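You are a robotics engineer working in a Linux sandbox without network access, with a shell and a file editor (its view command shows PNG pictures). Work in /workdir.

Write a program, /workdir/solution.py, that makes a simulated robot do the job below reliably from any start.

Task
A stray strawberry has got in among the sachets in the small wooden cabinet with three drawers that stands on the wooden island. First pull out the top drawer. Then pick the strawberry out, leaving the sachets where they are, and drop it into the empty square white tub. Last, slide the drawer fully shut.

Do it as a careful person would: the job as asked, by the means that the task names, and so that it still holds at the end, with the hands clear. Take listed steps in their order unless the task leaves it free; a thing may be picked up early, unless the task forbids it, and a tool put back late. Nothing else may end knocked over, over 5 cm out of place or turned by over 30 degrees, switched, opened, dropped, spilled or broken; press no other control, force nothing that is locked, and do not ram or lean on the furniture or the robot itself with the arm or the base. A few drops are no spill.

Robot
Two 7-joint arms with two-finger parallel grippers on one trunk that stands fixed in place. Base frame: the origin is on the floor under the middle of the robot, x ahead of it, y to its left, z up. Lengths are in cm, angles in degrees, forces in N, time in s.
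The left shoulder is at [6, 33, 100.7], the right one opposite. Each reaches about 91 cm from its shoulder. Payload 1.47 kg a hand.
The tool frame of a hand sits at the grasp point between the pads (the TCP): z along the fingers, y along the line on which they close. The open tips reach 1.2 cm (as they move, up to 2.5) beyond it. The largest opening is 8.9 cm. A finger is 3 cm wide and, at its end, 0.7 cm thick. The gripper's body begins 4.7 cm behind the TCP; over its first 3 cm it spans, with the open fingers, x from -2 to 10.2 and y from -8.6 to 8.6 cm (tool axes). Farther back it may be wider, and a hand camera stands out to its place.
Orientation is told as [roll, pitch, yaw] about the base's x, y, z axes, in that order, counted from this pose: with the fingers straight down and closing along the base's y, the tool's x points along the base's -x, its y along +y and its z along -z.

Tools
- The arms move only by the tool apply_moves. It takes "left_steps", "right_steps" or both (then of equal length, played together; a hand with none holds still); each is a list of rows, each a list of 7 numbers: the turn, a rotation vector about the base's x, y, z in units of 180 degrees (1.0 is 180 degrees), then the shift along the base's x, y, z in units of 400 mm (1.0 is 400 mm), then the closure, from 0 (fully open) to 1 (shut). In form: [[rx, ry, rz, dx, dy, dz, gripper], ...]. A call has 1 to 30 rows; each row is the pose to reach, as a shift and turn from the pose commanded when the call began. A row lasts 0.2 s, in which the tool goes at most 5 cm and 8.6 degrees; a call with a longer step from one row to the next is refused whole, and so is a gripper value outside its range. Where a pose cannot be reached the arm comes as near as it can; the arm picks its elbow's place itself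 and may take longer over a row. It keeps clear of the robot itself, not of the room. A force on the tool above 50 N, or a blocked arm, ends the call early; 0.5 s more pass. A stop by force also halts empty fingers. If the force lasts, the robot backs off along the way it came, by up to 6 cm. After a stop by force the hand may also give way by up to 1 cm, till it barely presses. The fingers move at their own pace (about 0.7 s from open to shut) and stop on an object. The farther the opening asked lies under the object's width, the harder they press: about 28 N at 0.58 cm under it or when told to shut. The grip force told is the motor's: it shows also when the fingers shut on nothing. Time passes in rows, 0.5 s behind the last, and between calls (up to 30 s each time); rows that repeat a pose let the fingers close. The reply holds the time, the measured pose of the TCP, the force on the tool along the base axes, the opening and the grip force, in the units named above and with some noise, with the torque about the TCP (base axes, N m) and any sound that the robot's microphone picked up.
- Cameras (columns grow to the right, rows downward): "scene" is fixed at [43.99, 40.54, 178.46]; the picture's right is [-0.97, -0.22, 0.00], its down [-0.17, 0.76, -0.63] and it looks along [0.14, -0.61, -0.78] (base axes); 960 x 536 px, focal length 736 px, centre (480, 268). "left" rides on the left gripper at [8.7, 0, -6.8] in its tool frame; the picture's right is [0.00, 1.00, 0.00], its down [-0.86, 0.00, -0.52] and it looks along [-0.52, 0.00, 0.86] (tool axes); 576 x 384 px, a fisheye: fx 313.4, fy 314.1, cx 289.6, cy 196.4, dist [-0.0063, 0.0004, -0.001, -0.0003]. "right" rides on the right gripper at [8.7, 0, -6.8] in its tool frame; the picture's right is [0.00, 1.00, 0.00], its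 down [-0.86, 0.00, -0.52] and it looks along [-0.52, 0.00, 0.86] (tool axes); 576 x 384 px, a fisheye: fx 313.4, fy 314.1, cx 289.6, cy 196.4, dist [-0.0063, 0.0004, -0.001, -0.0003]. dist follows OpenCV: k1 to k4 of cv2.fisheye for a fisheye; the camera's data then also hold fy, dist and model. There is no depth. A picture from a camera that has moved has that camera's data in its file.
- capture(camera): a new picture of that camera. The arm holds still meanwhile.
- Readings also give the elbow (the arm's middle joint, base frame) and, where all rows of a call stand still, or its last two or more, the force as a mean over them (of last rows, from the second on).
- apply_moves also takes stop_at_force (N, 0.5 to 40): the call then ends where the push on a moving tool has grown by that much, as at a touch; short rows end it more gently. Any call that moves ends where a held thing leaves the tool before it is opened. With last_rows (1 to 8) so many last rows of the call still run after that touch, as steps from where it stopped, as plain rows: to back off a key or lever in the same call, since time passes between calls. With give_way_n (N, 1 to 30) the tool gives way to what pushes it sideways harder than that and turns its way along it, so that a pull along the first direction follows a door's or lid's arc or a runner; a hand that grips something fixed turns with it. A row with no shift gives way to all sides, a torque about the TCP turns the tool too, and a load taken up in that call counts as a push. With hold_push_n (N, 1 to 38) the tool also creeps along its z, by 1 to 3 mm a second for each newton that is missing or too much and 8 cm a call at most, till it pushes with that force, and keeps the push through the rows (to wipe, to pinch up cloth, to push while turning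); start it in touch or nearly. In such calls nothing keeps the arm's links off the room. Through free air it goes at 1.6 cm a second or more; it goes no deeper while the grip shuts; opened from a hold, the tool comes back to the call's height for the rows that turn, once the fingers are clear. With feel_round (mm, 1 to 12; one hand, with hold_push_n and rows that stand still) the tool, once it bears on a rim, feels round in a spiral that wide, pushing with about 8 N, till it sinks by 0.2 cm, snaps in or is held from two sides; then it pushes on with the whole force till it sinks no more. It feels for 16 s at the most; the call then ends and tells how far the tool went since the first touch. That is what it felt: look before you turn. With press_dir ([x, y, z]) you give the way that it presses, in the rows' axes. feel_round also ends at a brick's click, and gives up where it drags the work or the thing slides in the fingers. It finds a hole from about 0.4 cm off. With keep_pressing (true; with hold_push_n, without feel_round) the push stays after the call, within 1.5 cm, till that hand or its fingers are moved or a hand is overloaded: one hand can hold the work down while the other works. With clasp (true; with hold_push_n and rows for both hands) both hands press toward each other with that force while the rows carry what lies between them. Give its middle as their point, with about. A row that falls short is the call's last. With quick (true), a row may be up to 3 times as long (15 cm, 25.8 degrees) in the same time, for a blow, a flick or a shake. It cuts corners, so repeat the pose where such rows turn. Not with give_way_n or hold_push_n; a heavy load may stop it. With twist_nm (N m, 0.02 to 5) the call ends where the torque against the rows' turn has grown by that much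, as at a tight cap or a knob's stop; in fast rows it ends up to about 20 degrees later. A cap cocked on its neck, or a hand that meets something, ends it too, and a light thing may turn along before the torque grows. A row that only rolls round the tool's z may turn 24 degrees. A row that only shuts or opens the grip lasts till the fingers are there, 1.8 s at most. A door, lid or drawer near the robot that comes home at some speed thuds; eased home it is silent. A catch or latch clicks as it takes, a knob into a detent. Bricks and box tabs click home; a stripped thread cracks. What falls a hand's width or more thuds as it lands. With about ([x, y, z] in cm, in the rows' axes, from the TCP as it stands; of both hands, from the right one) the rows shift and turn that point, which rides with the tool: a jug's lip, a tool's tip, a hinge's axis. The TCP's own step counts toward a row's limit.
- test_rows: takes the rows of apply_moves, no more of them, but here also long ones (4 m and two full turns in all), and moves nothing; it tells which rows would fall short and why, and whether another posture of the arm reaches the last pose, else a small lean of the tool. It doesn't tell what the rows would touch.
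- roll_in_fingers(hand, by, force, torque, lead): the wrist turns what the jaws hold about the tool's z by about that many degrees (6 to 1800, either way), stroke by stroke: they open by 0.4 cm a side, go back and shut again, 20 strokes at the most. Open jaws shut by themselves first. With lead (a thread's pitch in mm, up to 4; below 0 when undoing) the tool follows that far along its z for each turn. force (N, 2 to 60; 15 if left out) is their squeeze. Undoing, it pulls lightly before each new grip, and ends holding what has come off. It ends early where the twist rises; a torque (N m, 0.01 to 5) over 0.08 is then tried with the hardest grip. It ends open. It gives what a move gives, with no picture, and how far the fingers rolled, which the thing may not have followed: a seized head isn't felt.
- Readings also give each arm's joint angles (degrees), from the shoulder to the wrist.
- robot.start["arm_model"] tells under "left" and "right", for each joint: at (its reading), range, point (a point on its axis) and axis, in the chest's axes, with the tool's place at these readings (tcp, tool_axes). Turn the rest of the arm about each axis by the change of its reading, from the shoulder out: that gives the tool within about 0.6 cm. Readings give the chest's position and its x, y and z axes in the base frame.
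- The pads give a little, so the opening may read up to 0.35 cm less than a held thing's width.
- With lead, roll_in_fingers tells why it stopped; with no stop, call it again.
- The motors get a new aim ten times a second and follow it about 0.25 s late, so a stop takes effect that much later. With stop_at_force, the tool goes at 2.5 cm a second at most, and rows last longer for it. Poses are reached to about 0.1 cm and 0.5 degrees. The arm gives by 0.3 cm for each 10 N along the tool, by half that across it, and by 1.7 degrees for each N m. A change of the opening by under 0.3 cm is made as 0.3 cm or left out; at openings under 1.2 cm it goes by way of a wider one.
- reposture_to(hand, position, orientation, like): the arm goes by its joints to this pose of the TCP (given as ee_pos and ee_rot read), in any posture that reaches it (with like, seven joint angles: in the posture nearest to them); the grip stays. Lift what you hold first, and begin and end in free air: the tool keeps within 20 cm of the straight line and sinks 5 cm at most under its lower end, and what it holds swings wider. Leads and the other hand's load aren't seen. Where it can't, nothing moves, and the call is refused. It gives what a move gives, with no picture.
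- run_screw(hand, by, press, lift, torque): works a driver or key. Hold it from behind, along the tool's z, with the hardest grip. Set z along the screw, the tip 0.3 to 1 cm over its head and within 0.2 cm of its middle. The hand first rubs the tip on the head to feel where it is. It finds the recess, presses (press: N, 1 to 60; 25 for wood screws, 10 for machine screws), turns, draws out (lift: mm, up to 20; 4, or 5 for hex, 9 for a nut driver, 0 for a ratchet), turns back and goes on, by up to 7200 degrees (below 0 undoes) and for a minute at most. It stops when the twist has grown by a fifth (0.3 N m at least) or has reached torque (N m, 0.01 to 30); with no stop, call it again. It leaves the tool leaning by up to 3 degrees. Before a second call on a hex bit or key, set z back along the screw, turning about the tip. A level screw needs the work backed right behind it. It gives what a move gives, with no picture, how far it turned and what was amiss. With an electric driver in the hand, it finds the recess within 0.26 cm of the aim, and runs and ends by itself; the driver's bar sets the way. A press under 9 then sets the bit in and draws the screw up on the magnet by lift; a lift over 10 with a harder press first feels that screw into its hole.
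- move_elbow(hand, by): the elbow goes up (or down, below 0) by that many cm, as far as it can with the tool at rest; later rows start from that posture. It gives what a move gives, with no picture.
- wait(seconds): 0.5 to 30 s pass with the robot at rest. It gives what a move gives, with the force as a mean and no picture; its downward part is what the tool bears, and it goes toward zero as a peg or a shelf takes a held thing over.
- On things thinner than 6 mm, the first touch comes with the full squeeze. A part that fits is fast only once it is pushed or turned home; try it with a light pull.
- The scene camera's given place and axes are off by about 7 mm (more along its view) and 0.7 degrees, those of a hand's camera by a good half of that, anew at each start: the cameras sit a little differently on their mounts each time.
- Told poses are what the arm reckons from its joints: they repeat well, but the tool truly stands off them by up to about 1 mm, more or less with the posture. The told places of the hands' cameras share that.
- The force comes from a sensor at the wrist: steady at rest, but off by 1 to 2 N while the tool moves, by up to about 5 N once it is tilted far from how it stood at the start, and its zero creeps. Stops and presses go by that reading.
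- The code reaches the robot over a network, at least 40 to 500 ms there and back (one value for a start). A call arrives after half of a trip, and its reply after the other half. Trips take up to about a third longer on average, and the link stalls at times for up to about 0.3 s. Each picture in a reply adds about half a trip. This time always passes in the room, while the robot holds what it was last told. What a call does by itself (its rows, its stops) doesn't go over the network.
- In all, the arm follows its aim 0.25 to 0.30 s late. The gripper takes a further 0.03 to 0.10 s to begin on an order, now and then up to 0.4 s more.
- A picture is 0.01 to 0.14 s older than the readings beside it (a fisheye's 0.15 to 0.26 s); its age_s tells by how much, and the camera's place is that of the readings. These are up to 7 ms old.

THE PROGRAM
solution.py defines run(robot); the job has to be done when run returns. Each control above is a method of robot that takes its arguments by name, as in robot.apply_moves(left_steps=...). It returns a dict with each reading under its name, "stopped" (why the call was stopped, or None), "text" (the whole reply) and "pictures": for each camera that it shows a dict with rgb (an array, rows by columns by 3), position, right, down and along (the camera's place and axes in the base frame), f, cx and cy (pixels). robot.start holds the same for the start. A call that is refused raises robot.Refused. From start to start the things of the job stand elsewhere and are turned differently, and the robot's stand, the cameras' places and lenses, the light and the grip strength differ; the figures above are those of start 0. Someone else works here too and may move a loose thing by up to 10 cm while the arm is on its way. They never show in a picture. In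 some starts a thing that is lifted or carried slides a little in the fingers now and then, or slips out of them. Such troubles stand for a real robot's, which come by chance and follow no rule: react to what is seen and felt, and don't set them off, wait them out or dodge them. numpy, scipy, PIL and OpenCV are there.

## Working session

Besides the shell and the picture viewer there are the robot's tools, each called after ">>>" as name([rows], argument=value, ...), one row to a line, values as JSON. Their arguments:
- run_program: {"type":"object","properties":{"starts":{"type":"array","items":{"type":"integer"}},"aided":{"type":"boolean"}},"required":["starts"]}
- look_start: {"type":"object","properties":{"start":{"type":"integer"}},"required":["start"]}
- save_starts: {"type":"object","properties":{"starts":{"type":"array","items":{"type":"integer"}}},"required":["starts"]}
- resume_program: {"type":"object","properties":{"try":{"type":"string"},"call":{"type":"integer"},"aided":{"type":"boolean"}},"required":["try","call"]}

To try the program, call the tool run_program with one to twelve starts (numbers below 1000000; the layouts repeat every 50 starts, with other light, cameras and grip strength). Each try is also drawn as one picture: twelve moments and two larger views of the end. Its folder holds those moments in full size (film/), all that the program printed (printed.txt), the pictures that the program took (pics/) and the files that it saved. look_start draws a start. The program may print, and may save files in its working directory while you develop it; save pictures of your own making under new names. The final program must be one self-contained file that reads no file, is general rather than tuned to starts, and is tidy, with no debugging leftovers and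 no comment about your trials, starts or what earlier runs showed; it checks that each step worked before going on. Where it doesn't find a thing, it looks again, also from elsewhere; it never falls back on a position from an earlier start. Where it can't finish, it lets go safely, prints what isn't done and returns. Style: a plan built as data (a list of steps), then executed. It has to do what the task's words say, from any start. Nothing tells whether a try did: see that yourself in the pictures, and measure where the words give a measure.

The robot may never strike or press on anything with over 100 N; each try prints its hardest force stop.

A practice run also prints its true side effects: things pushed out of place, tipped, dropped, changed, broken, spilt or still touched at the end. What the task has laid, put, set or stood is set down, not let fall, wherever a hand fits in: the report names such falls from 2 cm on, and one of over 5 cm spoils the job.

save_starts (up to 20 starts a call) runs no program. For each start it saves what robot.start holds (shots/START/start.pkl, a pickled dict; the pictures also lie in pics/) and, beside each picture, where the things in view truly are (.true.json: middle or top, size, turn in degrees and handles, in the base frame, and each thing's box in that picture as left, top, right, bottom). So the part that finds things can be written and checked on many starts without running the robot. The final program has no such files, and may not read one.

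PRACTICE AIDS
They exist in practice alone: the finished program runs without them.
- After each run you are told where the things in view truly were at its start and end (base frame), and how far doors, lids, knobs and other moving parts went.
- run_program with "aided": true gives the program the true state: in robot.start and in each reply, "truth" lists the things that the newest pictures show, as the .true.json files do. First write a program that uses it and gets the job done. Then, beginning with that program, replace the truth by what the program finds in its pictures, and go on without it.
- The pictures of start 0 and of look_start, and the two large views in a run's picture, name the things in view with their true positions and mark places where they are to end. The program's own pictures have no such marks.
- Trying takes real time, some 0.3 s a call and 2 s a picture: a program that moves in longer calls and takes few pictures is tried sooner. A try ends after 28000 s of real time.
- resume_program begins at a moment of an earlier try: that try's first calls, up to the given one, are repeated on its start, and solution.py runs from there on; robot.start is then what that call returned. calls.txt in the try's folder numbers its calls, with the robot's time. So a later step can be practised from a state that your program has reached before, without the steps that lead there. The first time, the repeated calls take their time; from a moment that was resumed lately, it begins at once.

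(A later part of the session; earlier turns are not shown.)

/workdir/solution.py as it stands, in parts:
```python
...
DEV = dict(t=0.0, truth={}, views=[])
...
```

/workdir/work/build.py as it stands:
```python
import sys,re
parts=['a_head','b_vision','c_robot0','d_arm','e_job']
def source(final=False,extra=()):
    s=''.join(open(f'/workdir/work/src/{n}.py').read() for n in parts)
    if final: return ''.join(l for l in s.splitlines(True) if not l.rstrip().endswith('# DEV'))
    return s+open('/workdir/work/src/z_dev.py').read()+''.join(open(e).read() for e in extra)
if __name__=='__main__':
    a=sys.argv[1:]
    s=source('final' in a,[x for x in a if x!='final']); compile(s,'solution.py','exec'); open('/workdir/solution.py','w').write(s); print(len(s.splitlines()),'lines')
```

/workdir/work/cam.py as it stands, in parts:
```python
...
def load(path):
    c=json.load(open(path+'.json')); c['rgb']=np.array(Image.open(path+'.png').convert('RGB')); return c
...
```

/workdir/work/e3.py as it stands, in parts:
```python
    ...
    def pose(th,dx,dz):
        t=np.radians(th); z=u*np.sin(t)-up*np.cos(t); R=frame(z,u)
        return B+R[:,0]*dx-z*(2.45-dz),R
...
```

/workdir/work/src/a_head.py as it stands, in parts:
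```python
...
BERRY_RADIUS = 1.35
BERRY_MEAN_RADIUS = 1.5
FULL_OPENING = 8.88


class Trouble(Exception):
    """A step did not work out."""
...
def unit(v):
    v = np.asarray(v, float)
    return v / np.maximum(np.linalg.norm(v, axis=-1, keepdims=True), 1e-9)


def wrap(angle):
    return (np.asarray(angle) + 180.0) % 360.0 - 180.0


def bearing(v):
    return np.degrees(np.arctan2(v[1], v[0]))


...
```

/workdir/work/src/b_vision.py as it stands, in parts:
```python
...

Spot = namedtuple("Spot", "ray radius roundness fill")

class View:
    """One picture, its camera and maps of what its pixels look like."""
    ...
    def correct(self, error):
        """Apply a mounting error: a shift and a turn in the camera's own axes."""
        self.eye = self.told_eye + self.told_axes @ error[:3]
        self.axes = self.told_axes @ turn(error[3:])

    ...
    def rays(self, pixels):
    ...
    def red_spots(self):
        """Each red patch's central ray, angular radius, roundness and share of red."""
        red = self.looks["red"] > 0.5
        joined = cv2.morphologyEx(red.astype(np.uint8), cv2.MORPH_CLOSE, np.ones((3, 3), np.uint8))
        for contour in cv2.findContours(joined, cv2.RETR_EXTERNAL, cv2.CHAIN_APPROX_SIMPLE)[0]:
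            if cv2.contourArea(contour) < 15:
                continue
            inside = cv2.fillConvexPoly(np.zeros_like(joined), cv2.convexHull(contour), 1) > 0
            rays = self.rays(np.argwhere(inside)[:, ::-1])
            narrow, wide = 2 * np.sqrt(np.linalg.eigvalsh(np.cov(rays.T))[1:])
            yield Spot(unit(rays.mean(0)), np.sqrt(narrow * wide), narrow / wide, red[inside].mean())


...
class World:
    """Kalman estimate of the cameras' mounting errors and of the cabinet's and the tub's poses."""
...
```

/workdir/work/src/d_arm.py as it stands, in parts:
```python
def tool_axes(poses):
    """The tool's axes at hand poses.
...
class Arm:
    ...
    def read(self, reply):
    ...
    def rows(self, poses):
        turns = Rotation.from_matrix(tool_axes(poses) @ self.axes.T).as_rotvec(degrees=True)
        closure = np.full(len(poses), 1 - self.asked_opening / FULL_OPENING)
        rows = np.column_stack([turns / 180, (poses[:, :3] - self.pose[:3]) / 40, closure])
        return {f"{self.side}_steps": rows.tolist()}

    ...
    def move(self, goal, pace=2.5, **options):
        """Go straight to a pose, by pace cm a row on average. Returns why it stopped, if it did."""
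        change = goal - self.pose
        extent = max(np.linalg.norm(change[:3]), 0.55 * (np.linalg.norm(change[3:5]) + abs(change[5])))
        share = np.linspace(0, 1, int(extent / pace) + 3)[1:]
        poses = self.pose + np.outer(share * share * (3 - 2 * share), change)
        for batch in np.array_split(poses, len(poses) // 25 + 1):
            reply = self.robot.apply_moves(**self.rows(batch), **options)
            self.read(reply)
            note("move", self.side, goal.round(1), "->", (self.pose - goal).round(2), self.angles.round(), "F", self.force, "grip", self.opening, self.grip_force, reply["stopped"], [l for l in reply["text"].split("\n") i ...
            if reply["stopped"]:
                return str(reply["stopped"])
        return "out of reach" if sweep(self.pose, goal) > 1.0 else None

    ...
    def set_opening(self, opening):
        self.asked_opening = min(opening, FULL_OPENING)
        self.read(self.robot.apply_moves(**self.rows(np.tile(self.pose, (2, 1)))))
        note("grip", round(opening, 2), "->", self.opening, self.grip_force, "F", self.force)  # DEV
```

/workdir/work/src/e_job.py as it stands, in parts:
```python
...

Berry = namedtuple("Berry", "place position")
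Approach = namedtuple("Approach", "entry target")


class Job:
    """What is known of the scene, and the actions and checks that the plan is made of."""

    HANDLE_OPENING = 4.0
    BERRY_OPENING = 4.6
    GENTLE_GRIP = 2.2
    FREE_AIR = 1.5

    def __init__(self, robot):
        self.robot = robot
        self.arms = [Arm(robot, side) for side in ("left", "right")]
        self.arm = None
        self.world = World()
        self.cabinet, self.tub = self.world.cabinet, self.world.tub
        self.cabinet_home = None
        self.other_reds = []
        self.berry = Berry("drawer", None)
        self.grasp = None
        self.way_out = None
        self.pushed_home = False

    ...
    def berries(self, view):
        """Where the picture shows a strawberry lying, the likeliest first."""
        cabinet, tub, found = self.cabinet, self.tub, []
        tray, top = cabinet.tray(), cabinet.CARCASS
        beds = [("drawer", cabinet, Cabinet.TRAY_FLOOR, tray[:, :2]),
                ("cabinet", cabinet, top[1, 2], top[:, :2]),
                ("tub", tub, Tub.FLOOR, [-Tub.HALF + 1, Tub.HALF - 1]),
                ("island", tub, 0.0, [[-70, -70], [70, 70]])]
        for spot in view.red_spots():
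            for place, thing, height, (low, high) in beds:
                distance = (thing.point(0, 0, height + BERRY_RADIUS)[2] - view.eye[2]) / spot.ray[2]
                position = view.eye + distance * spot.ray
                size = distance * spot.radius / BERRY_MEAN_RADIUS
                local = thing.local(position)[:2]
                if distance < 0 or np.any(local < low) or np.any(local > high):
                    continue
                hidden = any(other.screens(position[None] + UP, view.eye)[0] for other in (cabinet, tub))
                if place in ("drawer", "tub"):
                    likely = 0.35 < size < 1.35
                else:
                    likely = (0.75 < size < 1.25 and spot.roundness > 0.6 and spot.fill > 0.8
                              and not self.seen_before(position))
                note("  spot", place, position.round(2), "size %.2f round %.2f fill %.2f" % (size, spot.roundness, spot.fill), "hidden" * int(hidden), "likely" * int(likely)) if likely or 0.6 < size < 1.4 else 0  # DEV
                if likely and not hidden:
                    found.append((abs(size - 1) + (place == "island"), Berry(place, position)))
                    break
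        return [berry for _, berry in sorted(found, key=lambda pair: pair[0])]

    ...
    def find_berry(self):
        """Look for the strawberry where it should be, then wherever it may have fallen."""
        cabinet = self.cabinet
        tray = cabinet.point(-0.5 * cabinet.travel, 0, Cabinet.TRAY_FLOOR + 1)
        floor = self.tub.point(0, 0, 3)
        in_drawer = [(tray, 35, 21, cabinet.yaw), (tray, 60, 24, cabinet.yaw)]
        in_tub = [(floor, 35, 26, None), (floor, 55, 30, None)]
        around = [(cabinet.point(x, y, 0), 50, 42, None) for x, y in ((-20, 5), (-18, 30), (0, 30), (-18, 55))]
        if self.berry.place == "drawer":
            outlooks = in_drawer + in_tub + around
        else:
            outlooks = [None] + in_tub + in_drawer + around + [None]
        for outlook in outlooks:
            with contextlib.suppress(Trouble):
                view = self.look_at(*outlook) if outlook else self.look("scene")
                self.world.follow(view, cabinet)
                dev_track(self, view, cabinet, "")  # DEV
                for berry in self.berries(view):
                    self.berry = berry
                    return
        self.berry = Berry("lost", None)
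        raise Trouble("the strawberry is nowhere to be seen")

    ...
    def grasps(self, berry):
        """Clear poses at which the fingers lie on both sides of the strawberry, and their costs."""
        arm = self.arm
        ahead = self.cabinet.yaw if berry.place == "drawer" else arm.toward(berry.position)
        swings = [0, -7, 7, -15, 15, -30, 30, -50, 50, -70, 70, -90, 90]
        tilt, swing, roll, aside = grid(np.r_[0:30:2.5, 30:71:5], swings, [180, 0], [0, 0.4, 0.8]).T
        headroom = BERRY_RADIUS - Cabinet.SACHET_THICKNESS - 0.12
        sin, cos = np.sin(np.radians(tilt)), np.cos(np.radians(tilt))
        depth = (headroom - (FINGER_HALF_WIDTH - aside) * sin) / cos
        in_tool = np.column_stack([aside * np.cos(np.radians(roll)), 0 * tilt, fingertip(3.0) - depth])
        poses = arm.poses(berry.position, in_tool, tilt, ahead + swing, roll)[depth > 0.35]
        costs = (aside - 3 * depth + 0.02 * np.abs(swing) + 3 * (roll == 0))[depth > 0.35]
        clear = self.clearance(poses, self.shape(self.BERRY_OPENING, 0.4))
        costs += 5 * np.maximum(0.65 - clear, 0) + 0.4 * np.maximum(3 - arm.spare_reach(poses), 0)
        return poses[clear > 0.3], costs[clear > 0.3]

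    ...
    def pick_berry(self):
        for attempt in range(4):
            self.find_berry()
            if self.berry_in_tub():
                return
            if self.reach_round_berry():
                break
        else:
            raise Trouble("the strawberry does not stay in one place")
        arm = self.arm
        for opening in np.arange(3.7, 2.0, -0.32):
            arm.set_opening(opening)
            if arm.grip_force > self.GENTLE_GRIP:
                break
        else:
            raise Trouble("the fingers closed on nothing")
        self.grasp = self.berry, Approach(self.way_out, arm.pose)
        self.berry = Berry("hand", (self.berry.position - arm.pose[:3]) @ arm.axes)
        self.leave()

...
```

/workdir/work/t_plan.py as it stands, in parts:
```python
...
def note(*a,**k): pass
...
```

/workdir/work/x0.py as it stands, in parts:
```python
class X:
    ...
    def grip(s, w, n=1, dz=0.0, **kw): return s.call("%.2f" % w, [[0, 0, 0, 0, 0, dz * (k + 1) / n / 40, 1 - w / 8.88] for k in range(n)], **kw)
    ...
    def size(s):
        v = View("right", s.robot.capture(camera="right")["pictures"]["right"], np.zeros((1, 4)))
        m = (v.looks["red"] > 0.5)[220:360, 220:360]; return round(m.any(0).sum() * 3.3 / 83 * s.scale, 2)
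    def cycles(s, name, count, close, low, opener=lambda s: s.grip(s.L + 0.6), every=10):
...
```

>>> resume_program(try="008_start0", call=28)

```text
start 0: the program ran to its end; ended at 466 s after 299 calls; force stops 0; side effects: berry broken; picture: runs/014_start0/film.png
truly, at the start (base frame, cm): sweetener drawer middle [79.8, -7.3, 113.2], slid to 0.0 (shut 0.0, open 12.0); strawberry middle [81.2, -7.3, 112.4], turned -89.0 degrees; plastic tub middle [67.1, 3.1, 93.0], turned 15.0 degrees
truly, at the end (base frame, cm): sweetener drawer middle [67.8, -7.5, 113.2], slid to 12.0 (shut 0.0, open 12.0); strawberry middle [69.5, -7.6, 112.4], turned -89.0 degrees; plastic tub middle [67.1, 3.1, 93.0], turned 15.0 degrees; sweetener sachet middle [68.7, -2.2, 111.3], turned -80.0 degrees; sweetener sachet middle [68.9, -13.2, 111.3], turned -85.0 degrees; sweetener sachet middle [74.8, -11.9, 111.3], turned -78.0 degrees; sweetener sachet middle [74.6, -2.9, 111.3], turned -83.0 degrees; salt drawer middle [79.8, -7.3, 102.6], slid to 0.0 (shut 0.0, open 12.0); salt sachet middle [80.6, -2.8, 100.7], turned -100.0 degrees; sachet caddy middle [85.7, -7.2, 104.5], turned -89.0 degrees; pepper drawer middle [79.8, -7.3, 92.0], slid to 0.0 (shut 0.0, open 12.0); pepper sachet middle [80.6, -2.8, 90.1], turned -93.0 degrees; pager middle [80.4, 12.2, 88.9], turned -89.0 degrees; pager middle [91.4, 12.3, 88.9], turned -89.0 degrees; call key middle [73.9, 25.4, 91.7], slid to -0.0 (shut 0.0, open 0.3); 9 key middle [77.6, 25.5, 91.7], slid to -0.0 (shut 0.0, open 0.3)
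truly, parts that move: sweetener drawer slides from 0 (shut) to 120 (open) mm: 0 at the start, 0 to 120 on the way, 120 at the end; salt drawer slides from 0 (shut) to 120 (open) mm: 0 at the start, 0 to 0 on the way, 0 at the end; pepper drawer slides from 0 (shut) to 120 (open) mm: 0 at the start, 0 to 0 on the way, 0 at the end; call key slides from 0 (shut) to 3 (open) mm: -0 at the start, -0 to -0 on the way, -0 at the end; 9 key slides from 0 (shut) to 3 (open) mm: -0 at the start, -0 to -0 on the way, -0 at the end
3.3
0 3.90>3.89 0.1N 1.6s | 3.25>3.31 0.3N 1.2s | 2.93>3.04 13.2N 1.8s | w>2.95 0.1N | 4.60>4.56 0.1N 1.2s | SIZE 2.70 | DENT
1 3.30>3.29 0.1N 1.6s | 2.65>2.71 1.1N 1.2s | 2.33>2.56 6.7N 1.7s | w>2.56 6.6N
9 3.30>3.29 0.1N 1.2s | 2.65>2.71 1.3N 1.1s | 2.33>2.56 7.5N 1.8s | w>2.56 6.8N | 4.60>4.60 0.1N 1.2s | SIZE 2.74
19 3.30>3.29 0.2N 1.2s | 2.65>2.64 1.2N 1.1s | 2.33>2.52 8.8N 1.0s | w>2.52 8.5N | 4.60>4.56 0.0N 1.1s | SIZE 2.66
29 3.30>3.29 0.1N 1.2s | 2.65>2.64 1.4N 1.2s | 2.33>2.52 7.0N 1.7s | w>2.52 8.0N | 4.60>4.56 0.2N 1.2s | SIZE 2.70
39 3.30>3.29 0.1N 1.4s | 2.65>2.71 1.4N 1.2s | 2.33>2.56 7.1N 1.7s | w>2.56 6.6N | 4.60>4.60 0.1N 1.1s | SIZE 2.70
== touch then deeper dents 1 of 40 F 6.8 +- 1.2
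0 4.60>4.60 0.1N 1.4s | 2.28>2.52 8.3N 1.9s | w>2.52 8.5N
1 4.60>4.56 0.2N 1.2s | 2.28>2.52 9.7N 2.1s | w>2.52 9.8N
9 4.60>4.56 0.1N 1.2s | 2.28>2.52 9.0N 1.8s | w>2.52 9.2N | 4.60>4.56 0.0N 1.4s | SIZE 2.66
19 4.60>4.63 0.1N 1.2s | 2.28>2.52 9.4N 1.7s | w>2.52 9.5N | 4.60>4.63 0.1N 1.2s | SIZE 2.62
29 4.60>4.56 0.0N 1.4s | 2.28>2.52 9.9N 1.9s | w>2.52 9.2N | 4.60>4.56 0.0N 1.2s | SIZE 2.58
39 4.60>4.63 0.1N 1.2s | 2.28>2.52 9.7N 2.0s | w>2.52 9.8N | 4.60>4.63 0.0N 1.2s | SIZE 2.62
== direct 0.42 dents 0 of 40 F 9.3 +- 0.7
```

```bash
cd /workdir/work; cat > x1.py <<'E'


def run(robot):
    x = X(robot); print(x.size())
    x.cycles("direct 0.52", 70, lambda s: [s.grip(s.L - 0.52)], 3.5, lambda s: s.grip(4.6))
E
python3 build.py x0.py x1.py
```

```text
1405 lines
```

>>> resume_program(try="008_start0", call=28)

```text
start 0: the program ran to its end; ended at 245 s after 129 calls; force stops 0; side effects: berry broken; picture: runs/015_start0/film.png
truly, at the start (base frame, cm): sweetener drawer middle [79.8, -7.3, 113.2], slid to 0.0 (shut 0.0, open 12.0); strawberry middle [81.2, -7.3, 112.4], turned -89.0 degrees; plastic tub middle [67.1, 3.1, 93.0], turned 15.0 degrees
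truly, at the end (base frame, cm): sweetener drawer middle [67.8, -7.5, 113.2], slid to 12.0 (shut 0.0, open 12.0); strawberry middle [69.2, -7.6, 112.4], turned -89.0 degrees; plastic tub middle [67.1, 3.1, 93.0], turned 15.0 degrees; sweetener sachet middle [68.9, -12.7, 111.3], turned -84.0 degrees; sweetener sachet middle [68.7, -2.2, 111.3], turned -80.0 degrees; sweetener sachet middle [74.8, -11.9, 111.3], turned -78.0 degrees; sweetener sachet middle [74.6, -2.9, 111.3], turned -83.0 degrees; salt drawer middle [79.8, -7.3, 102.6], slid to 0.0 (shut 0.0, open 12.0); salt sachet middle [80.6, -2.8, 100.7], turned -100.0 degrees; sachet caddy middle [85.7, -7.2, 104.5], turned -89.0 degrees; pepper drawer middle [79.8, -7.3, 92.0], slid to 0.0 (shut 0.0, open 12.0); pepper sachet middle [80.6, -2.8, 90.1], turned -93.0 degrees; pager middle [80.4, 12.2, 88.9], turned -89.0 degrees; pager middle [91.4, 12.3, 88.9], turned -89.0 degrees; call key middle [73.9, 25.4, 91.7], slid to -0.0 (shut 0.0, open 0.3); 9 key middle [77.6, 25.5, 91.7], slid to -0.0 (shut 0.0, open 0.3)
truly, parts that move: sweetener drawer slides from 0 (shut) to 120 (open) mm: 0 at the start, 0 to 120 on the way, 120 at the end; salt drawer slides from 0 (shut) to 120 (open) mm: 0 at the start, 0 to 0 on the way, 0 at the end; pepper drawer slides from 0 (shut) to 120 (open) mm: 0 at the start, 0 to 0 on the way, 0 at the end; call key slides from 0 (shut) to 3 (open) mm: -0 at the start, -0 to -0 on the way, -0 at the end; 9 key slides from 0 (shut) to 3 (open) mm: -0 at the start, -0 to -0 on the way, -0 at the end
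3.3
0 4.60>4.60 0.1N 1.4s | 2.78>2.92 6.6N 2.0s | w>2.92 7.2N
1 4.60>4.60 0.1N 1.2s | 2.78>2.95 6.5N 1.4s | w>2.95 6.5N
9 4.60>4.60 0.0N 1.1s | 2.78>2.92 6.3N 1.9s | w>2.92 5.9N | 4.60>4.56 0.0N 1.4s | SIZE 3.14 | DENT
19 4.60>4.60 0.1N 1.4s | 2.62>2.81 6.2N 1.4s | w>2.81 7.0N | 4.60>4.56 0.2N 1.2s | SIZE 2.90 | DENT
29 4.60>4.63 0.1N 1.3s | 2.38>2.64 7.5N 1.9s | w>2.64 7.9N | 4.60>4.56 0.0N 1.2s | SIZE 2.74 | DENT
39 4.60>4.60 0.0N 1.2s | 2.22>2.48 9.6N 1.9s | w>2.48 9.5N | 4.60>4.60 0.1N 1.4s | SIZE 2.54 | DENT
== direct 0.52 dents 4 of 40 F 8.8 +- 1.8
```

```bash
cd /workdir/runs; ls -la --time-style=full-iso 015_start0 014_start0 | head -30; cd ../work; python3 - <<'E'
import glob,json,collections
c=collections.Counter()
for f in glob.glob('/workdir/shots/*/pics/*.true.json'):
    for t in json.load(open(f))['things']:
        if t['name'] in('strawberry','plastic tub'): c[t['name'],tuple(t['size'])]+=1
print(c)
E
```

```text
014_start0:
total 1436
drwxr-xr-x  4 agent agent    4096 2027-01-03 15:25:28.102046728 +0000 .
drwxr-xr-x 13 agent agent    4096 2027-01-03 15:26:50.154049727 +0000 ..
-rw-r--r--  1 agent agent    7050 1970-01-01 00:00:00.000000000 +0000 calls.txt
drwxr-xr-x  2 agent agent    4096 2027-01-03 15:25:27.954046722 +0000 film
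-rw-r--r--  1 agent agent 1374737 1970-01-01 00:00:00.000000000 +0000 film.png
drwxr-xr-x  2 agent agent    4096 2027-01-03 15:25:06.917053304 +0000 pics
-rw-r--r--  1 agent agent    1242 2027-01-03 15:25:06.958045955 +0000 printed.txt
-rw-r--r--  1 agent agent   64351 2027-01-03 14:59:44.629678489 +0000 solution.py

015_start0:
total 1416
drwxr-xr-x  4 agent agent    4096 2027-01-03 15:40:36.326079923 +0000 .
drwxr-xr-x 13 agent agent    4096 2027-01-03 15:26:50.154049727 +0000 ..
-rw-r--r--  1 agent agent    3272 1970-01-01 00:00:00.000000000 +0000 calls.txt
drwxr-xr-x  2 agent agent    4096 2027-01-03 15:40:36.226079919 +0000 film
-rw-r--r--  1 agent agent 1357984 1970-01-01 00:00:00.000000000 +0000 film.png
drwxr-xr-x  2 agent agent    4096 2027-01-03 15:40:12.173532516 +0000 pics
-rw-r--r--  1 agent agent     561 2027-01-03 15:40:12.198079041 +0000 printed.txt
-rw-r--r--  1 agent agent   64242 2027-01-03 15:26:50.163591230 +0000 solution.py
Counter({('strawberry', (3.3, 2.8, 2.7)): 210, ('plastic tub', (11.0, 12.0, 10.0)): 210})
```

```bash
cd /workdir/work; python3 - <<'E'
import re
def sub(f,a,b,n=1):
    p='src/'+f; s=open(p).read(); assert s.count(a)>=1,(f,a); 
    if n==1: assert s.count(a)==1,(f,a,s.count(a))
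    open(p,'w').write(s.replace(a,b))
sub('a_head.py','BERRY_MEAN_RADIUS = 1.5\n','BERRY_MEAN_RADIUS = 1.5\nBERRY_WIDTHS = (2.75, 3.3)\n')
sub('b_vision.py','Spot = namedtuple("Spot", "ray radius roundness fill")','Spot = namedtuple("Spot", "ray spread radius roundness fill")')
sub('b_vision.py','''        """Each red patch's central ray, angular radius, roundness and share of red."""''','''        """Each red patch's central ray, its rays' spread, angular radius, roundness and share of red."""''')
sub('b_vision.py','''            narrow, wide = 2 * np.sqrt(np.linalg.eigvalsh(np.cov(rays.T))[1:])
            yield Spot(unit(rays.mean(0)), np.sqrt(narrow * wide), narrow / wide, red[inside].mean())''','''            spread = np.cov(rays.T)
            narrow, wide = 2 * np.sqrt(np.linalg.eigvalsh(spread)[1:])
            yield Spot(unit(rays.mean(0)), spread, np.sqrt(narrow * wide), narrow / wide, red[inside].mean())''')
sub('d_arm.py','''        change = goal - self.pose
        extent = max(np.linalg.norm(change[:3]), 0.55 * (np.linalg.norm(change[3:5]) + abs(change[5])))
''','''        change = goal - self.pose
        attitudes = Rotation.from_matrix(tool_axes(np.linspace(self.pose, goal, 11)))
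        turning = 10 * np.degrees((attitudes[1:] * attitudes[:-1].inv()).magnitude().max())
        extent = max(np.linalg.norm(change[:3]), 0.5 * turning)
''')
sub('d_arm.py','len(poses) // 25 + 1','len(poses) // 30 + 1')
sub('d_arm.py','self.rows(np.tile(self.pose, (2, 1)))','self.rows(self.pose[None])')
sub('e_job.py','''Berry = namedtuple("Berry", "place position")
Approach = namedtuple("Approach", "entry target")
''','''Approach = namedtuple("Approach", "entry target")


class Berry(namedtuple("Berry", "place position silhouette", defaults=(None, None))):
    """Where the strawberry is, and the second moments of its silhouette when it was last seen."""

    def width(self, direction):
        return float(np.clip(4 * np.sqrt(direction @ self.silhouette @ direction), *BERRY_WIDTHS))

    def yaw(self):
        """The bearing of its long axis, which lies level."""
        ray, _, longest = np.linalg.eigh(self.silhouette)[1].T
        return bearing(longest * ray[2] - ray * longest[2])
''')
sub('e_job.py','Berry("drawer", None)','Berry("drawer")')
sub('e_job.py','Berry("lost", None)','Berry("lost")',n=9)
sub('e_job.py','''found.append((abs(size - 1) + (place == "island"), Berry(place, position)))''','''berry = Berry(place, position, spot.spread * distance ** 2)
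                    found.append((abs(size - 1) + (place == "island"), berry))''')
sub('e_job.py','''        costs = (aside - 3 * depth + 0.02 * np.abs(swing) + 3 * (roll == 0))[depth > 0.35]
''','''        askew = np.abs(wrap(4 * (ahead + swing - berry.yaw()))) / 4
        costs = aside - 3 * depth + 0.02 * np.abs(swing) + 3 * (roll == 0) + 0.1 * np.maximum(askew - 15, 0)
        costs = costs[depth > 0.35]
''')
sub('e_job.py','''        for opening in np.arange(3.7, 2.0, -0.32):
            arm.set_opening(opening)
            if arm.grip_force > self.GENTLE_GRIP:
                break
        else:
            raise Trouble("the fingers closed on nothing")
''','''        note("width %.2f yaw %.0f" % (4 * np.sqrt(arm.axes[:, 1] @ self.berry.silhouette @ arm.axes[:, 1]), self.berry.yaw()), "cab yaw %.0f" % self.cabinet.yaw)  # DEV
        arm.set_opening(self.berry.width(arm.axes[:, 1]) - self.SQUEEZE)
        if arm.grip_force < self.GENTLE_GRIP and arm.asked_opening > BERRY_WIDTHS[0] - 0.15:
            arm.set_opening(arm.asked_opening - self.SQUEEZE)
        if arm.grip_force < self.GENTLE_GRIP:
            raise Trouble("the fingers closed on nothing")
''')
sub('e_job.py','''    GENTLE_GRIP = 2.2
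''','''    SQUEEZE = 0.5
    GENTLE_GRIP = 1.5
''')
E
python3 build.py; cat t_plan.py | head -50; python3 - <<'E'
import sys; sys.path.insert(0,'/workdir')
import solution as S, pickle, cv2, numpy as np
V=pickle.load(open('/workdir/runs/008_start0/views.pkl','rb'))
for k in (6,7,8,10,13):
    d=V[k]; p=dict(d['picture']); p['rgb']=cv2.imdecode(p['rgb'],1)
    v=S.View(d['camera'],p,d['balls']); m=d.get('after',d['mean']); v.correct(m[S.World.SLOTS[d['camera']]])
    for s in v.red_spots():
        dist=(112.45-v.eye[2])/s.ray[2]
        if dist>0 and .7<dist*s.radius/1.5<1.3:
            b=S.Berry('drawer',None,s.spread*dist**2); print(k,4*np.sqrt(np.linalg.eigvalsh(b.silhouette)),b.yaw())
E
```

```text
1393 lines
import sys,time
from data import *
from build import source
exec(source())
class Mock:
    class Refused(Exception): pass
    def __init__(s,d): s.start=d
def note(*a,**k): pass
for s in (list(map(int,sys.argv[1:])) or range(30)):
    d,cab,tub=load_start(s); j=Job(Mock(d)); j.cabinet.pose[:]=[*cab,0,12]; j.tub.pose[:]=[*tub,0,0]; j.world.found=[j.cabinet,j.tub]
    j.park=lambda a:None
    b=Berry('drawer',j.cabinet.point(4.45-12,0,24.45)); j.choose_arm(b.position); a=j.arm; t=time.time()
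    poses,costs=j.grasps(b); sp=a.spare_reach(poses); drag=[0]
    if sp.max()<=0.25:
        j.pull=lambda x:drag.__setitem__(0,x); j.draw_cabinet_nearer(poses); j.cabinet.pose[:2]-=drag[0]*j.cabinet.inward[:2]
        b=Berry('drawer',j.cabinet.point(4.45-12,0,24.45)); poses,costs=j.grasps(b); sp=a.spare_reach(poses)
    lean=heading(j.cabinet.yaw)[:2]; ok=sp>0.25
    ap=next(j.approaches(poses[ok],costs[ok],lambda p:[p+np.r_[0,0,8.5,m*lean,0] for m in (20,10,0)],j.shape(4.6,0.4),0.29))
    it=(b.position-ap.target[:3])@tool_axes(ap.target); cl=j.clearance(ap.target[None],j.shape(4.6,0.4))[0]
    j.berry=Berry('hand',it); a.grip_force=4; a.opening=a.asked_opening=3; a.pose=ap.entry; t1=time.time()
    r=next(j.releases(),None); t2=time.time()
    if r is None: print(s,'NO RELEASE'); continue
    ro=next(j.routes(r.entry),None); t3=time.time()
    bp=r.target[:3]+tool_axes(r.target)@it
    print(s,a.side,'drag',drag[0],'tilt %.0f az %.0f'%(np.hypot(*ap.target[3:5]),bearing(ap.target[3:5])-cab[2]),it.round(2),'spare %.1f clear %.2f'%(a.spare_reach(ap.target),cl),'| rel tilt %.0f az %.0f'%(np.hypot(*r.target[3:5]),bearing(r.target[3:5])),j.tub.local(bp).round(1),'spare %.1f'%a.spare_reach(r.target),'vias',[p[:3].round().tolist() for p in ro[:-1]] if ro else None,'cpu %.1f %.1f %.1f'%(t1-t,t2-t1,t3-t2),flush=True)
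6 [0.05634826 2.73299723 3.48929879] -86.78739024230474
7 [0.06899425 2.74176106 3.49188295] -90.39285105176141
8 [0.10629294 2.65181406 3.3606289 ] -87.88407257117915
10 [0.04950125 2.67331244 2.76684771] 13.980245395559374
13 [0.07580215 2.57556985 2.67265513] -43.000730807324295
```

>>> run_program(starts=[6,5,2,11], aided=true)

```text
start 6: the program ran to its end; ended at 328 s after 176 calls; force stops 0; side effects: none; picture: runs/016_start6/film.png
truly, at the start (base frame, cm): sweetener drawer middle [93.7, -7.0, 113.2], slid to 0.0 (shut 0.0, open 12.0); strawberry middle [95.1, -7.0, 112.4], turned -89.0 degrees; plastic tub middle [68.8, 26.0, 93.0], turned -74.0 degrees
truly, at the end (base frame, cm): sweetener drawer middle [93.5, -7.1, 113.2], slid to 0.01 (shut 0.0, open 12.0); strawberry middle [69.8, 27.8, 89.7], turned -46.0 degrees; plastic tub middle [68.8, 26.0, 93.0], turned -74.0 degrees
truly, parts that move: sweetener drawer slides from 0 (shut) to 120 (open) mm: 0 at the start, 0 to 120 on the way, 0.1 at the end; salt drawer slides from 0 (shut) to 120 (open) mm: 0 at the start, 0 to 0 on the way, 0 at the end; pepper drawer slides from 0 (shut) to 120 (open) mm: 0 at the start, 0 to 0 on the way, 0 at the end; call key slides from 0 (shut) to 3 (open) mm: -0 at the start, -0 to -0 on the way, -0 at the end; 9 key slides from 0 (shut) to 3 (open) mm: -0 at the start, -0 to -0 on the way, -0 at the end; 6 key slides from 0 (shut) to 3 (open) mm: -0 at the start, -0 to -0 on the way, -0 at the end; 0 key slides from 0 (shut) to 3 (open) mm: -0 at the start, -0 to -0 on the way, -0 at the end; 8 key slides from 0 (shut) to 3 (open) mm: -0 at the start, -0 to -0 on the way, -0 at the end
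pot island [109.41  30.46  89.33] size 1.28 round 0.35 fill 0.54  
[291]   spot tub [69.91 27.98 89.83] size 1.03 round 0.86 fill 0.98  likely
[291]   spot island [89.96 34.44 89.33] size 1.19 round 0.78 fill 0.72  
[291]   spot island [108.24  31.39  89.33] size 1.27 round 0.35 fill 0.47  
Step: slide the drawer shut
[291] grip 4.0 -> 3.97 0.1 F [-0.6 -0.5  0. ]
[291] approach [ 61.9  -7.7 114.1  80.    1.8 -88.7] spare 26.5 clear 0.71
[297] move right [ 55.   -7.9 115.3  80.    1.8 -88.7] -> [-0.06 -0.02  0.05 -0.31  0.35  0.06] [  55.  -18.  -17.  131. -109.   40.   26.] F [-1.5 -0.6 -2. ] grip 3.97 0.0 None []
[297]   see #62 right cabinet True (123, 0.98) [79.08 -7.36  1.51 -0.14 11.91] handle err [ 0.32  0.01 -0.14] travel true 12.0 berry [69.8, 27.8, 89.7]
[302] move right [ 61.9  -7.8 114.1  80.    1.8 -88.7] -> [ 0.04 -0.01 -0.02 -0.    0.15  0.21] [  52.   -5.  -22.  120. -116.   32.   33.] F [-1.6 -0.2 -1.9] grip 3.97 0.1 None []
[302] grip 0.0 -> 0.78 26.3 F [-0.1 -0.2  0.6]
[307] move right [ 73.1  -7.6 114.2  80.1   1.3 -88.8] -> [-0.14 -0.07  0.   -0.11  0.28  0.2 ] [  44.   16.  -24.   96. -114.   19.   35.] F [-4.2 -2.8  0.5] grip 0.78 26.1 None []
[310] move right [ 74.5  -7.6 114.2  80.    1.6 -88.6] -> [-0.47  0.06 -0.01  0.11 -0.28 -0.2 ] [  46.   19.  -28.   93. -112.   17.   35.] F [-1.2 -0.1  0.7] grip 0.78 25.3 stopped in row 13 (right hand): the force on the tool changed by as much as was asked; the commanded pose now lies on the row's line, as far along as the tool got ['heard: thud']
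[314] move right [ 85.8  -7.2 114.2  80.1   1.3 -88.8] -> [-5.89  0.16 -0.01 -0.11  0.44  0.22] [  38.   31.  -27.   77. -102.   11.   27.] F [-9.2 -0.1  0.6] grip 0.78 26.0 None []
[318] move right [ 85.8  -7.2 114.2  80.1   1.3 -88.8] -> [-0.07  0.01  0.03 -0.1   0.16  0.02] [ 28.  43. -20.  60. -82.   9.   8.] F [-10.2   0.5  -0.2] grip 0.78 25.7 None []
[318] grip 4.0 -> 4.0 0.1 F [-1.5  0.1 -2. ]
[322] move right [ 78.8  -7.3 115.4  80.    1.5 -88.8] -> [ 0.45 -0.28 -0.08  0.31 -0.41 -0.3 ] [  39.   28.  -27.   79. -101.   12.   26.] F [-1.3  0.  -2.2] grip 4.0 0.2 None []
[322]   see #63 right cabinet True (123, 0.91) [90.66 -7.13  1.29 -0.15 -0.03] handle err [ 0.25 -0.03 -0.15] travel true 0.01 berry [69.8, 27.8, 89.7]
Step: draw the hands clear
[327] move right [ 36.3 -22.5 128.7  42.5  14.7 -70.9] -> [-0.06 -0.02  0.03  0.1   0.03  0.14] [ 57. -58. -13. 123. -31.  72. -65.] F [-0.7 -0.1 -0.5] grip 4.0 0.0 None []
The job is done.
cpu 25.4

start 5: the program ran to its end; ended at 231 s after 192 calls; force stops 3, the hardest at 64 N; side effects: caddy was pushed out of place; picture: runs/016_start5/film.png
truly, at the start (base frame, cm): sweetener drawer middle [88.4, 5.1, 113.2], slid to 0.0 (shut 0.0, open 12.0); strawberry middle [89.8, 5.3, 112.4], turned -84.0 degrees; plastic tub middle [59.6, 42.0, 93.0], turned -127.0 degrees
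truly, at the end (base frame, cm): sweetener drawer middle [76.2, 3.6, 113.2], slid to 2.25 (shut 0.0, open 12.0); strawberry middle [77.6, 3.8, 112.4], turned -84.0 degrees; plastic tub middle [59.6, 42.0, 93.0], turned -127.0 degrees
truly, parts that move: sweetener drawer slides from 0 (shut) to 120 (open) mm: 0 at the start, 0 to 22.5 on the way, 22.5 at the end; salt drawer slides from 0 (shut) to 120 (open) mm: 0 at the start, 0 to 0 on the way, 0 at the end; pepper drawer slides from 0 (shut) to 120 (open) mm: 0 at the start, 0 to 0 on the way, 0 at the end; call key slides from 0 (shut) to 3 (open) mm: -0 at the start, -0 to -0 on the way, -0 at the end; 9 key slides from 0 (shut) to 3 (open) mm: -0 at the start, -0 to -0 on the way, -0 at the end; 6 key slides from 0 (shut) to 3 (open) mm: -0 at the start, -0 to -0 on the way, -0 at the end; 3 key slides from 0 (shut) to 3 (open) mm: -0 at the start, -0 to -0 on the way, -0 at the end; 0 key slides from 0 (shut) to 3 (open) mm: -0 at the start, -0 to -0 on the way, -0 at the end
.16  0.11] travel true 2.25 berry [77.6, 3.8, 112.4]
[210]   spot island [57.05 62.05 89.36] size 0.67 round 0.40 fill 0.34  
[210]   spot island [71.77 93.13 89.36] size 0.69 round 0.60 fill 0.90  
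[213] move left [ 54.2  33.2 115.1  50.    0.2 180.3] -> [ 0.03 -0.04  0.02  0.2   0.07 -0.01] [  4. -31.  -4. 139.  -6.  22.   4.] F [-0.3 -1.8 -1.5] grip 4.55 0.0 None []
[213]   see #60 left cabinet  (72, 0.9) [75.8   3.46  6.19  0.11 12.43] handle err [-9.78 -1.16  0.11] travel true 2.25 berry [77.6, 3.8, 112.4]
[213]   spot island [75.13 41.54 89.36] size 0.75 round 0.20 fill 0.38  
[213]   spot island [80.39 45.18 89.36] size 1.19 round 0.86 fill 0.64  
[213]   spot island [97.82 43.6  89.36] size 1.24 round 0.35 fill 0.89  
[216] move left [ 35.6  47.9 115.1  44.6  22.5 206.8] -> [-0.1  -0.06  0.02  0.09  0.26  0.22] [-18. -67.  -6. 156. -14.  41.  10.] F [ 0.  -1.6 -1.5] grip 4.55 0.1 None []
[216]   see #61 left cabinet  (25, 0.84) [75.8   3.46  6.19  0.11 12.43] handle err [-9.79 -1.16  0.11] travel true 2.25 berry [77.6, 3.8, 112.4]
[216]   spot island [50.45 66.89 89.36] size 0.80 round 0.16 fill 0.48  
[216]   spot island [49.25 78.55 89.36] size 0.73 round 0.20 fill 0.47  
[216]   spot island [61.26 78.7  89.36] size 0.66 round 0.16 fill 0.57  
[216]   spot island [71.78 90.69 89.36] size 0.75 round 0.89 fill 0.89  likely
[216]   spot island [100.42  41.94  89.36] size 1.34 round 0.39 fill 0.87  
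[216] arms [np.float64(5.0), np.float64(63.2)]
[216] grip 4.6 -> 4.55 0.1 F [ 0.3 -1.5 -1.4]
[216] approach [ 71.3  89.2  91.   20.9  61.5 251.2] spare 2.3 clear 0.59
[223] move left [ 71.3  89.2  99.5  35.9  74.7 251.2] -> [-2.79 -3.22  1.15  0.04 -2.86 -2.08] [ -38.   44.    2.   74. -120.   31.  134.] F [-5.  -3.8  0.9] grip 4.3 1.3 stopped in row 23 (left hand): the force on the tool passed its limit at 54 N (the readings are from after the stop); the commanded pose is now the measured one []
Trouble: the left hand stopped on its way: stopped in row 23 (left hand): the force on the tool passed its limit at 54 N (the readings are from after the stop); the commanded pose is now the measured one
[223] grip 4.6 -> 4.51 0.1 F [-1.9  1.3  0.3]
[223] grip 4.6 -> 4.51 0.1 F [-2.3  1.1  0. ]
[231] move left [ 30.3  53.7 128.7  34.3  29.2 130.4] -> [ 0.13 -0.1  -0.03 -0.01 -0.14 -0.26] [ -3. -57. -13. 123. -31.  72. -65.] F [ 0.2 -1.1 -1.1] grip 4.55 0.1 None []
Not done: pick the strawberry out; drop the strawberry into the tub; slide the drawer shut
cpu 16.1

start 2: the program ran to its end; ended at 115 s after 56 calls; force stops 0; side effects: none; picture: runs/016_start2/film.png
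truly, at the start (base frame, cm): sweetener drawer middle [78.1, -8.7, 113.2], slid to 0.0 (shut 0.0, open 12.0); strawberry middle [79.5, -8.7, 112.4], turned -90.0 degrees; plastic tub middle [65.9, 0.2, 93.0], turned 97.0 degrees
truly, at the end (base frame, cm): sweetener drawer middle [78.1, -8.7, 113.2], slid to 0.0 (shut 0.0, open 12.0); strawberry middle [63.5, 1.5, 89.8], turned -64.0 degrees; plastic tub middle [65.9, 0.2, 93.0], turned 97.0 degrees
truly, parts that move: sweetener drawer slides from 0 (shut) to 120 (open) mm: 0 at the start, 0 to 119.4 on the way, 0 at the end; salt drawer slides from 0 (shut) to 120 (open) mm: 0 at the start, 0 to 0 on the way, 0 at the end; pepper drawer slides from 0 (shut) to 120 (open) mm: 0 at the start, 0 to 0 on the way, 0 at the end; call key slides from 0 (shut) to 3 (open) mm: -0 at the start, -0 to -0 on the way, -0 at the end; 9 key slides from 0 (shut) to 3 (open) mm: -0 at the start, -0 to -0 on the way, -0 at the end; 6 key slides from 0 (shut) to 3 (open) mm: -0 at the start, -0 to -0 on the way, -0 at the end; 0 key slides from 0 (shut) to 3 (open) mm: -0 at the start, -0 to -0 on the way, -0 at the end; 3 key slides from 0 (shut) to 3 (open) mm: -0 at the start, -0 to -0 on the way, -0 at the end
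.06]
[78] move right [  64.     0.3  100.6   78.    -1.2 -180.9] -> [ 0.04 -0.11 -0.03  0.2   0.15  0.15] [-78. -67. 101. 121.  20. -15.  52.] F [-0.4 -0.1 -0.8] grip 3.08 8.2 None []
[78]   see #11 right tub True (18, 0.89) [ 65.86   0.27 -82.88   0.09   0.  ] err [-0.04  0.07]
[78] grip 4.6 -> 4.64 0.0 F [-0.3 -0.1 -0.6]
[83] move right [  56.2    0.4  104.2   78.    -1.2 -180.9] -> [-0.02  0.04 -0.01 -0.1  -0.26 -0.13] [-59. -65.  92. 132.  21.  -9.  49.] F [-0.2 -0.2 -0.5] grip 4.64 0.0 None []
[83]   spot tub [64.3   1.33 89.94] size 0.51 round 0.34 fill 0.98  likely
[83]   spot island [92.77 34.59 89.44] size 1.15 round 0.44 fill 0.45  
[83]   spot tub [64.62  1.5  89.94] size 0.38 round 0.28 fill 0.90  likely
[83]   spot island [74.74 34.87 89.44] size 1.07 round 0.63 fill 0.66  
[83]   spot island [93.45 33.56 89.44] size 1.20 round 0.41 fill 0.71  
Step: slide the drawer shut
[83] grip 4.0 -> 4.05 0.0 F [-0.2 -0.3 -0.5]
[83] approach [ 58.   -8.7 114.3  80.    0.4 -89.7] spare 29.8 clear 0.71
[90] move right [ 51.1  -8.7 115.5  80.    0.4 -89.7] -> [-0.   -0.01 -0.08  0.2  -0.28 -0.1 ] [-39. -55.  57. 146. -30. -10. -17.] F [-0.2 -0.4 -0.6] grip 4.05 0.1 None []
[90]   see #14 right cabinet True (119, 0.87) [75.07 -8.62  0.29  0.03 11.86] handle err [0.06 0.1  0.03] travel true 11.94 berry [63.5, 1.5, 89.8]
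[95] move right [ 58.   -8.7 114.3  80.    0.4 -89.7] -> [ 0.06  0.    0.12 -0.3   0.27  0.3 ] [-58. -52.  69. 136. -28. -17. -16.] F [-0.5 -0.4 -0.7] grip 4.05 0.0 None []
[95] grip 0.0 -> 0.76 27.4 F [-0.2  0.  -2.4]
[101] move right [ 69.1  -8.6 114.3  79.5   0.6 -89.3] -> [-0.15  0.    0.26  0.2  -0.11 -0.18] [-86. -47.  87. 116. -28. -18. -17.] F [-4.  -1.4 -3.8] grip 0.76 27.4 None []
[105] move right [ 70.5  -8.6 114.5  79.7   0.5 -89.5] -> [-0.07  0.01  0.1   0.    0.    0.  ] [-90. -47.  90. 112. -28. -17. -17.] F [-5.  -1.7 -2.9] grip 0.76 28.3 None []
[105] grip 4.0 -> 4.01 0.0 F [-0.3 -0.3 -0.3]
[111] move right [ 63.6  -8.7 115.9  79.7   0.5 -89.5] -> [ 0.1  -0.02 -0.18  0.    0.    0.  ] [-72. -47.  77. 125. -29. -17. -18.] F [-0.3 -0.4 -0.4] grip 4.01 0.1 None []
[111]   see #15 right cabinet True (117, 0.95) [75.11 -8.56  0.11  0.03 -0.02] handle err [0.08 0.13 0.03] travel true 0.0 berry [63.5, 1.5, 89.8]
Step: draw the hands clear
[115] move right [ 35.5 -20.6 128.7  41.5  17.5 -67.1] -> [-0.02 -0.03 -0.02  0.15  0.16 -0.17] [ 34. -54.  -4. 125.  -9.  65. -82.] F [ 0.  -0.4 -0.3] grip 4.01 0.1 None []
The job is done.
cpu 8.7

start 11: the program ran to its end; ended at 39 s after 99 calls; force stops 0; side effects: none; picture: runs/016_start11/film.png
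truly, at the start (base frame, cm): sweetener drawer middle [65.9, -66.3, 113.2], slid to 0.0 (shut 0.0, open 12.0); strawberry middle [67.0, -67.2, 112.4], turned -130.0 degrees; plastic tub middle [43.5, -48.0, 93.0], turned 123.0 degrees
truly, at the end (base frame, cm): sweetener drawer middle [65.9, -66.3, 113.2], slid to 0.0 (shut 0.0, open 12.0); strawberry middle [67.0, -67.2, 112.4], turned -130.0 degrees; plastic tub middle [43.5, -48.0, 93.0], turned 123.0 degrees
truly, parts that move: sweetener drawer slides from 0 (shut) to 120 (open) mm: 0 at the start, 0 to 0 on the way, 0 at the end
would fall short: row 18, 19, 20, 21, 22, 23 (row 18: joint 1, 7 at its end (1 is at the shoulder); short by 0.5 cm and 9.0 degrees; another posture of the arm reaches the last pose)
[11] test_rows [[16.1, -63.3, 128.7, 20.5, -61.7, -161.6]] right hand would fall short: row 16, 17, 18, 19, 20 (row 16: joint 1, 7 at its end (1 is at the shoulder); short by 0.2 cm and 9.0 degrees; another posture of the arm reaches the last pose)
[11] test_rows [[16.1, -63.3, 133.7, 0.0, 0.0, 0.0], [16.1, -63.3, 128.7, 20.5, -61.7, -161.6]] right hand would fall short: row 18, 19, 20, 21, 22 (row 18: joint 1, 7 at its end (1 is at the shoulder); short by 0.2 cm and 10.0 degrees; another posture of the arm reaches the last pose)
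[11] test_rows [[18.0, -69.0, 128.7, 20.5, -61.7, -161.6]] right hand would fall short: row 18, 19, 20, 21, 22, 23 (row 18: joint 1, 7 at its end (1 is at the shoulder); short by 0.5 cm and 9.0 degrees; another posture of the arm reaches the last pose)
[11] test_rows [[15.7, -62.2, 132.1, 10.2, -30.8, -80.8], [18.0, -69.0, 128.7, 20.5, -61.7, -161.6]] right hand would fall short: row 17, 18, 19, 20, 21, 22, 23 (row 17: joint 1, 7 at its end (1 is at the shoulder); short by 0.6 cm and 6.0 degrees; another posture of the arm reaches the last pose)
[11] test_rows [[16.1, -63.3, 128.7, 7.9, -23.7, -161.6]] right hand would fall short: row 15, 16, 17, 18, 19 (row 15: joint 1, 7 at its end (1 is at the shoulder); short by 0.4 cm and 11.0 degrees; another posture of the arm reaches the last pose)
[11] test_rows [[16.1, -63.3, 133.7, 0.0, 0.0, 0.0], [16.1, -63.3, 128.7, 7.9, -23.7, -161.6]] right hand would fall short: row 16, 17, 18, 19, 20, 21 (row 16: joint 1, 7 at its end (1 is at the shoulder); short by 0.1 cm and 5.0 degrees; another posture of the arm reaches the last pose)
[11] test_rows [[18.0, -69.0, 128.7, 7.9, -23.7, -161.6]] right hand would fall short: row 15, 16, 17, 18, 19, 20, 21 (row 15: joint 1, 7 at its end (1 is at the shoulder); short by 0.3 cm and 5.0 degrees; another posture of the arm reaches the last pose)
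[11] test_rows [[18.0, -69.0, 133.7, 7.9, -23.7, -161.6], [18.0, -69.0, 128.7, 7.9, -23.7, -161.6]] right hand would fall short: row 15, 16, 17, 18, 19, 20, 21, 22, 23, 24 (row 15: joint 1, 7 at its end (1 is at the shoulder); short by 0.7 cm and 10.0 degrees; another posture of the arm reaches the last pose)
Not done: pull out the top drawer; pick the strawberry out; drop the strawberry into the tub; slide the drawer shut
cpu 8.2
```

```bash
cd /workdir/runs; ls -lad --time-style=full-iso 01[6-9]*/* | grep -E "printed|solution|film.png"
```

```text
-rw-r--r-- 1 agent agent  1294379 1970-01-01 00:00:00.000000000 +0000 016_start11/film.png
-rw-r--r-- 1 agent agent    27628 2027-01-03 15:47:42.418095496 +0000 016_start11/printed.txt
-rw-r--r-- 1 agent agent    63576 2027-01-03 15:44:12.215915898 +0000 016_start11/solution.py
-rw-r--r-- 1 agent agent  1666083 1970-01-01 00:00:00.000000000 +0000 016_start2/film.png
-rw-r--r-- 1 agent agent     8859 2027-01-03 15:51:12.818103186 +0000 016_start2/printed.txt
-rw-r--r-- 1 agent agent    63576 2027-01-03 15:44:11.302930403 +0000 016_start2/solution.py
-rw-r--r-- 1 agent agent  1860529 1970-01-01 00:00:00.000000000 +0000 016_start5/film.png
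-rw-r--r-- 1 agent agent    36038 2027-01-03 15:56:45.707196667 +0000 016_start5/printed.txt
-rw-r--r-- 1 agent agent    63576 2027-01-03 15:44:09.630385553 +0000 016_start5/solution.py
-rw-r--r-- 1 agent agent  1756308 1970-01-01 00:00:00.000000000 +0000 016_start6/film.png
-rw-r--r-- 1 agent agent    26072 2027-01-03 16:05:02.518133511 +0000 016_start6/printed.txt
-rw-r--r-- 1 agent agent    63576 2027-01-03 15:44:08.628531662 +0000 016_start6/solution.py
```

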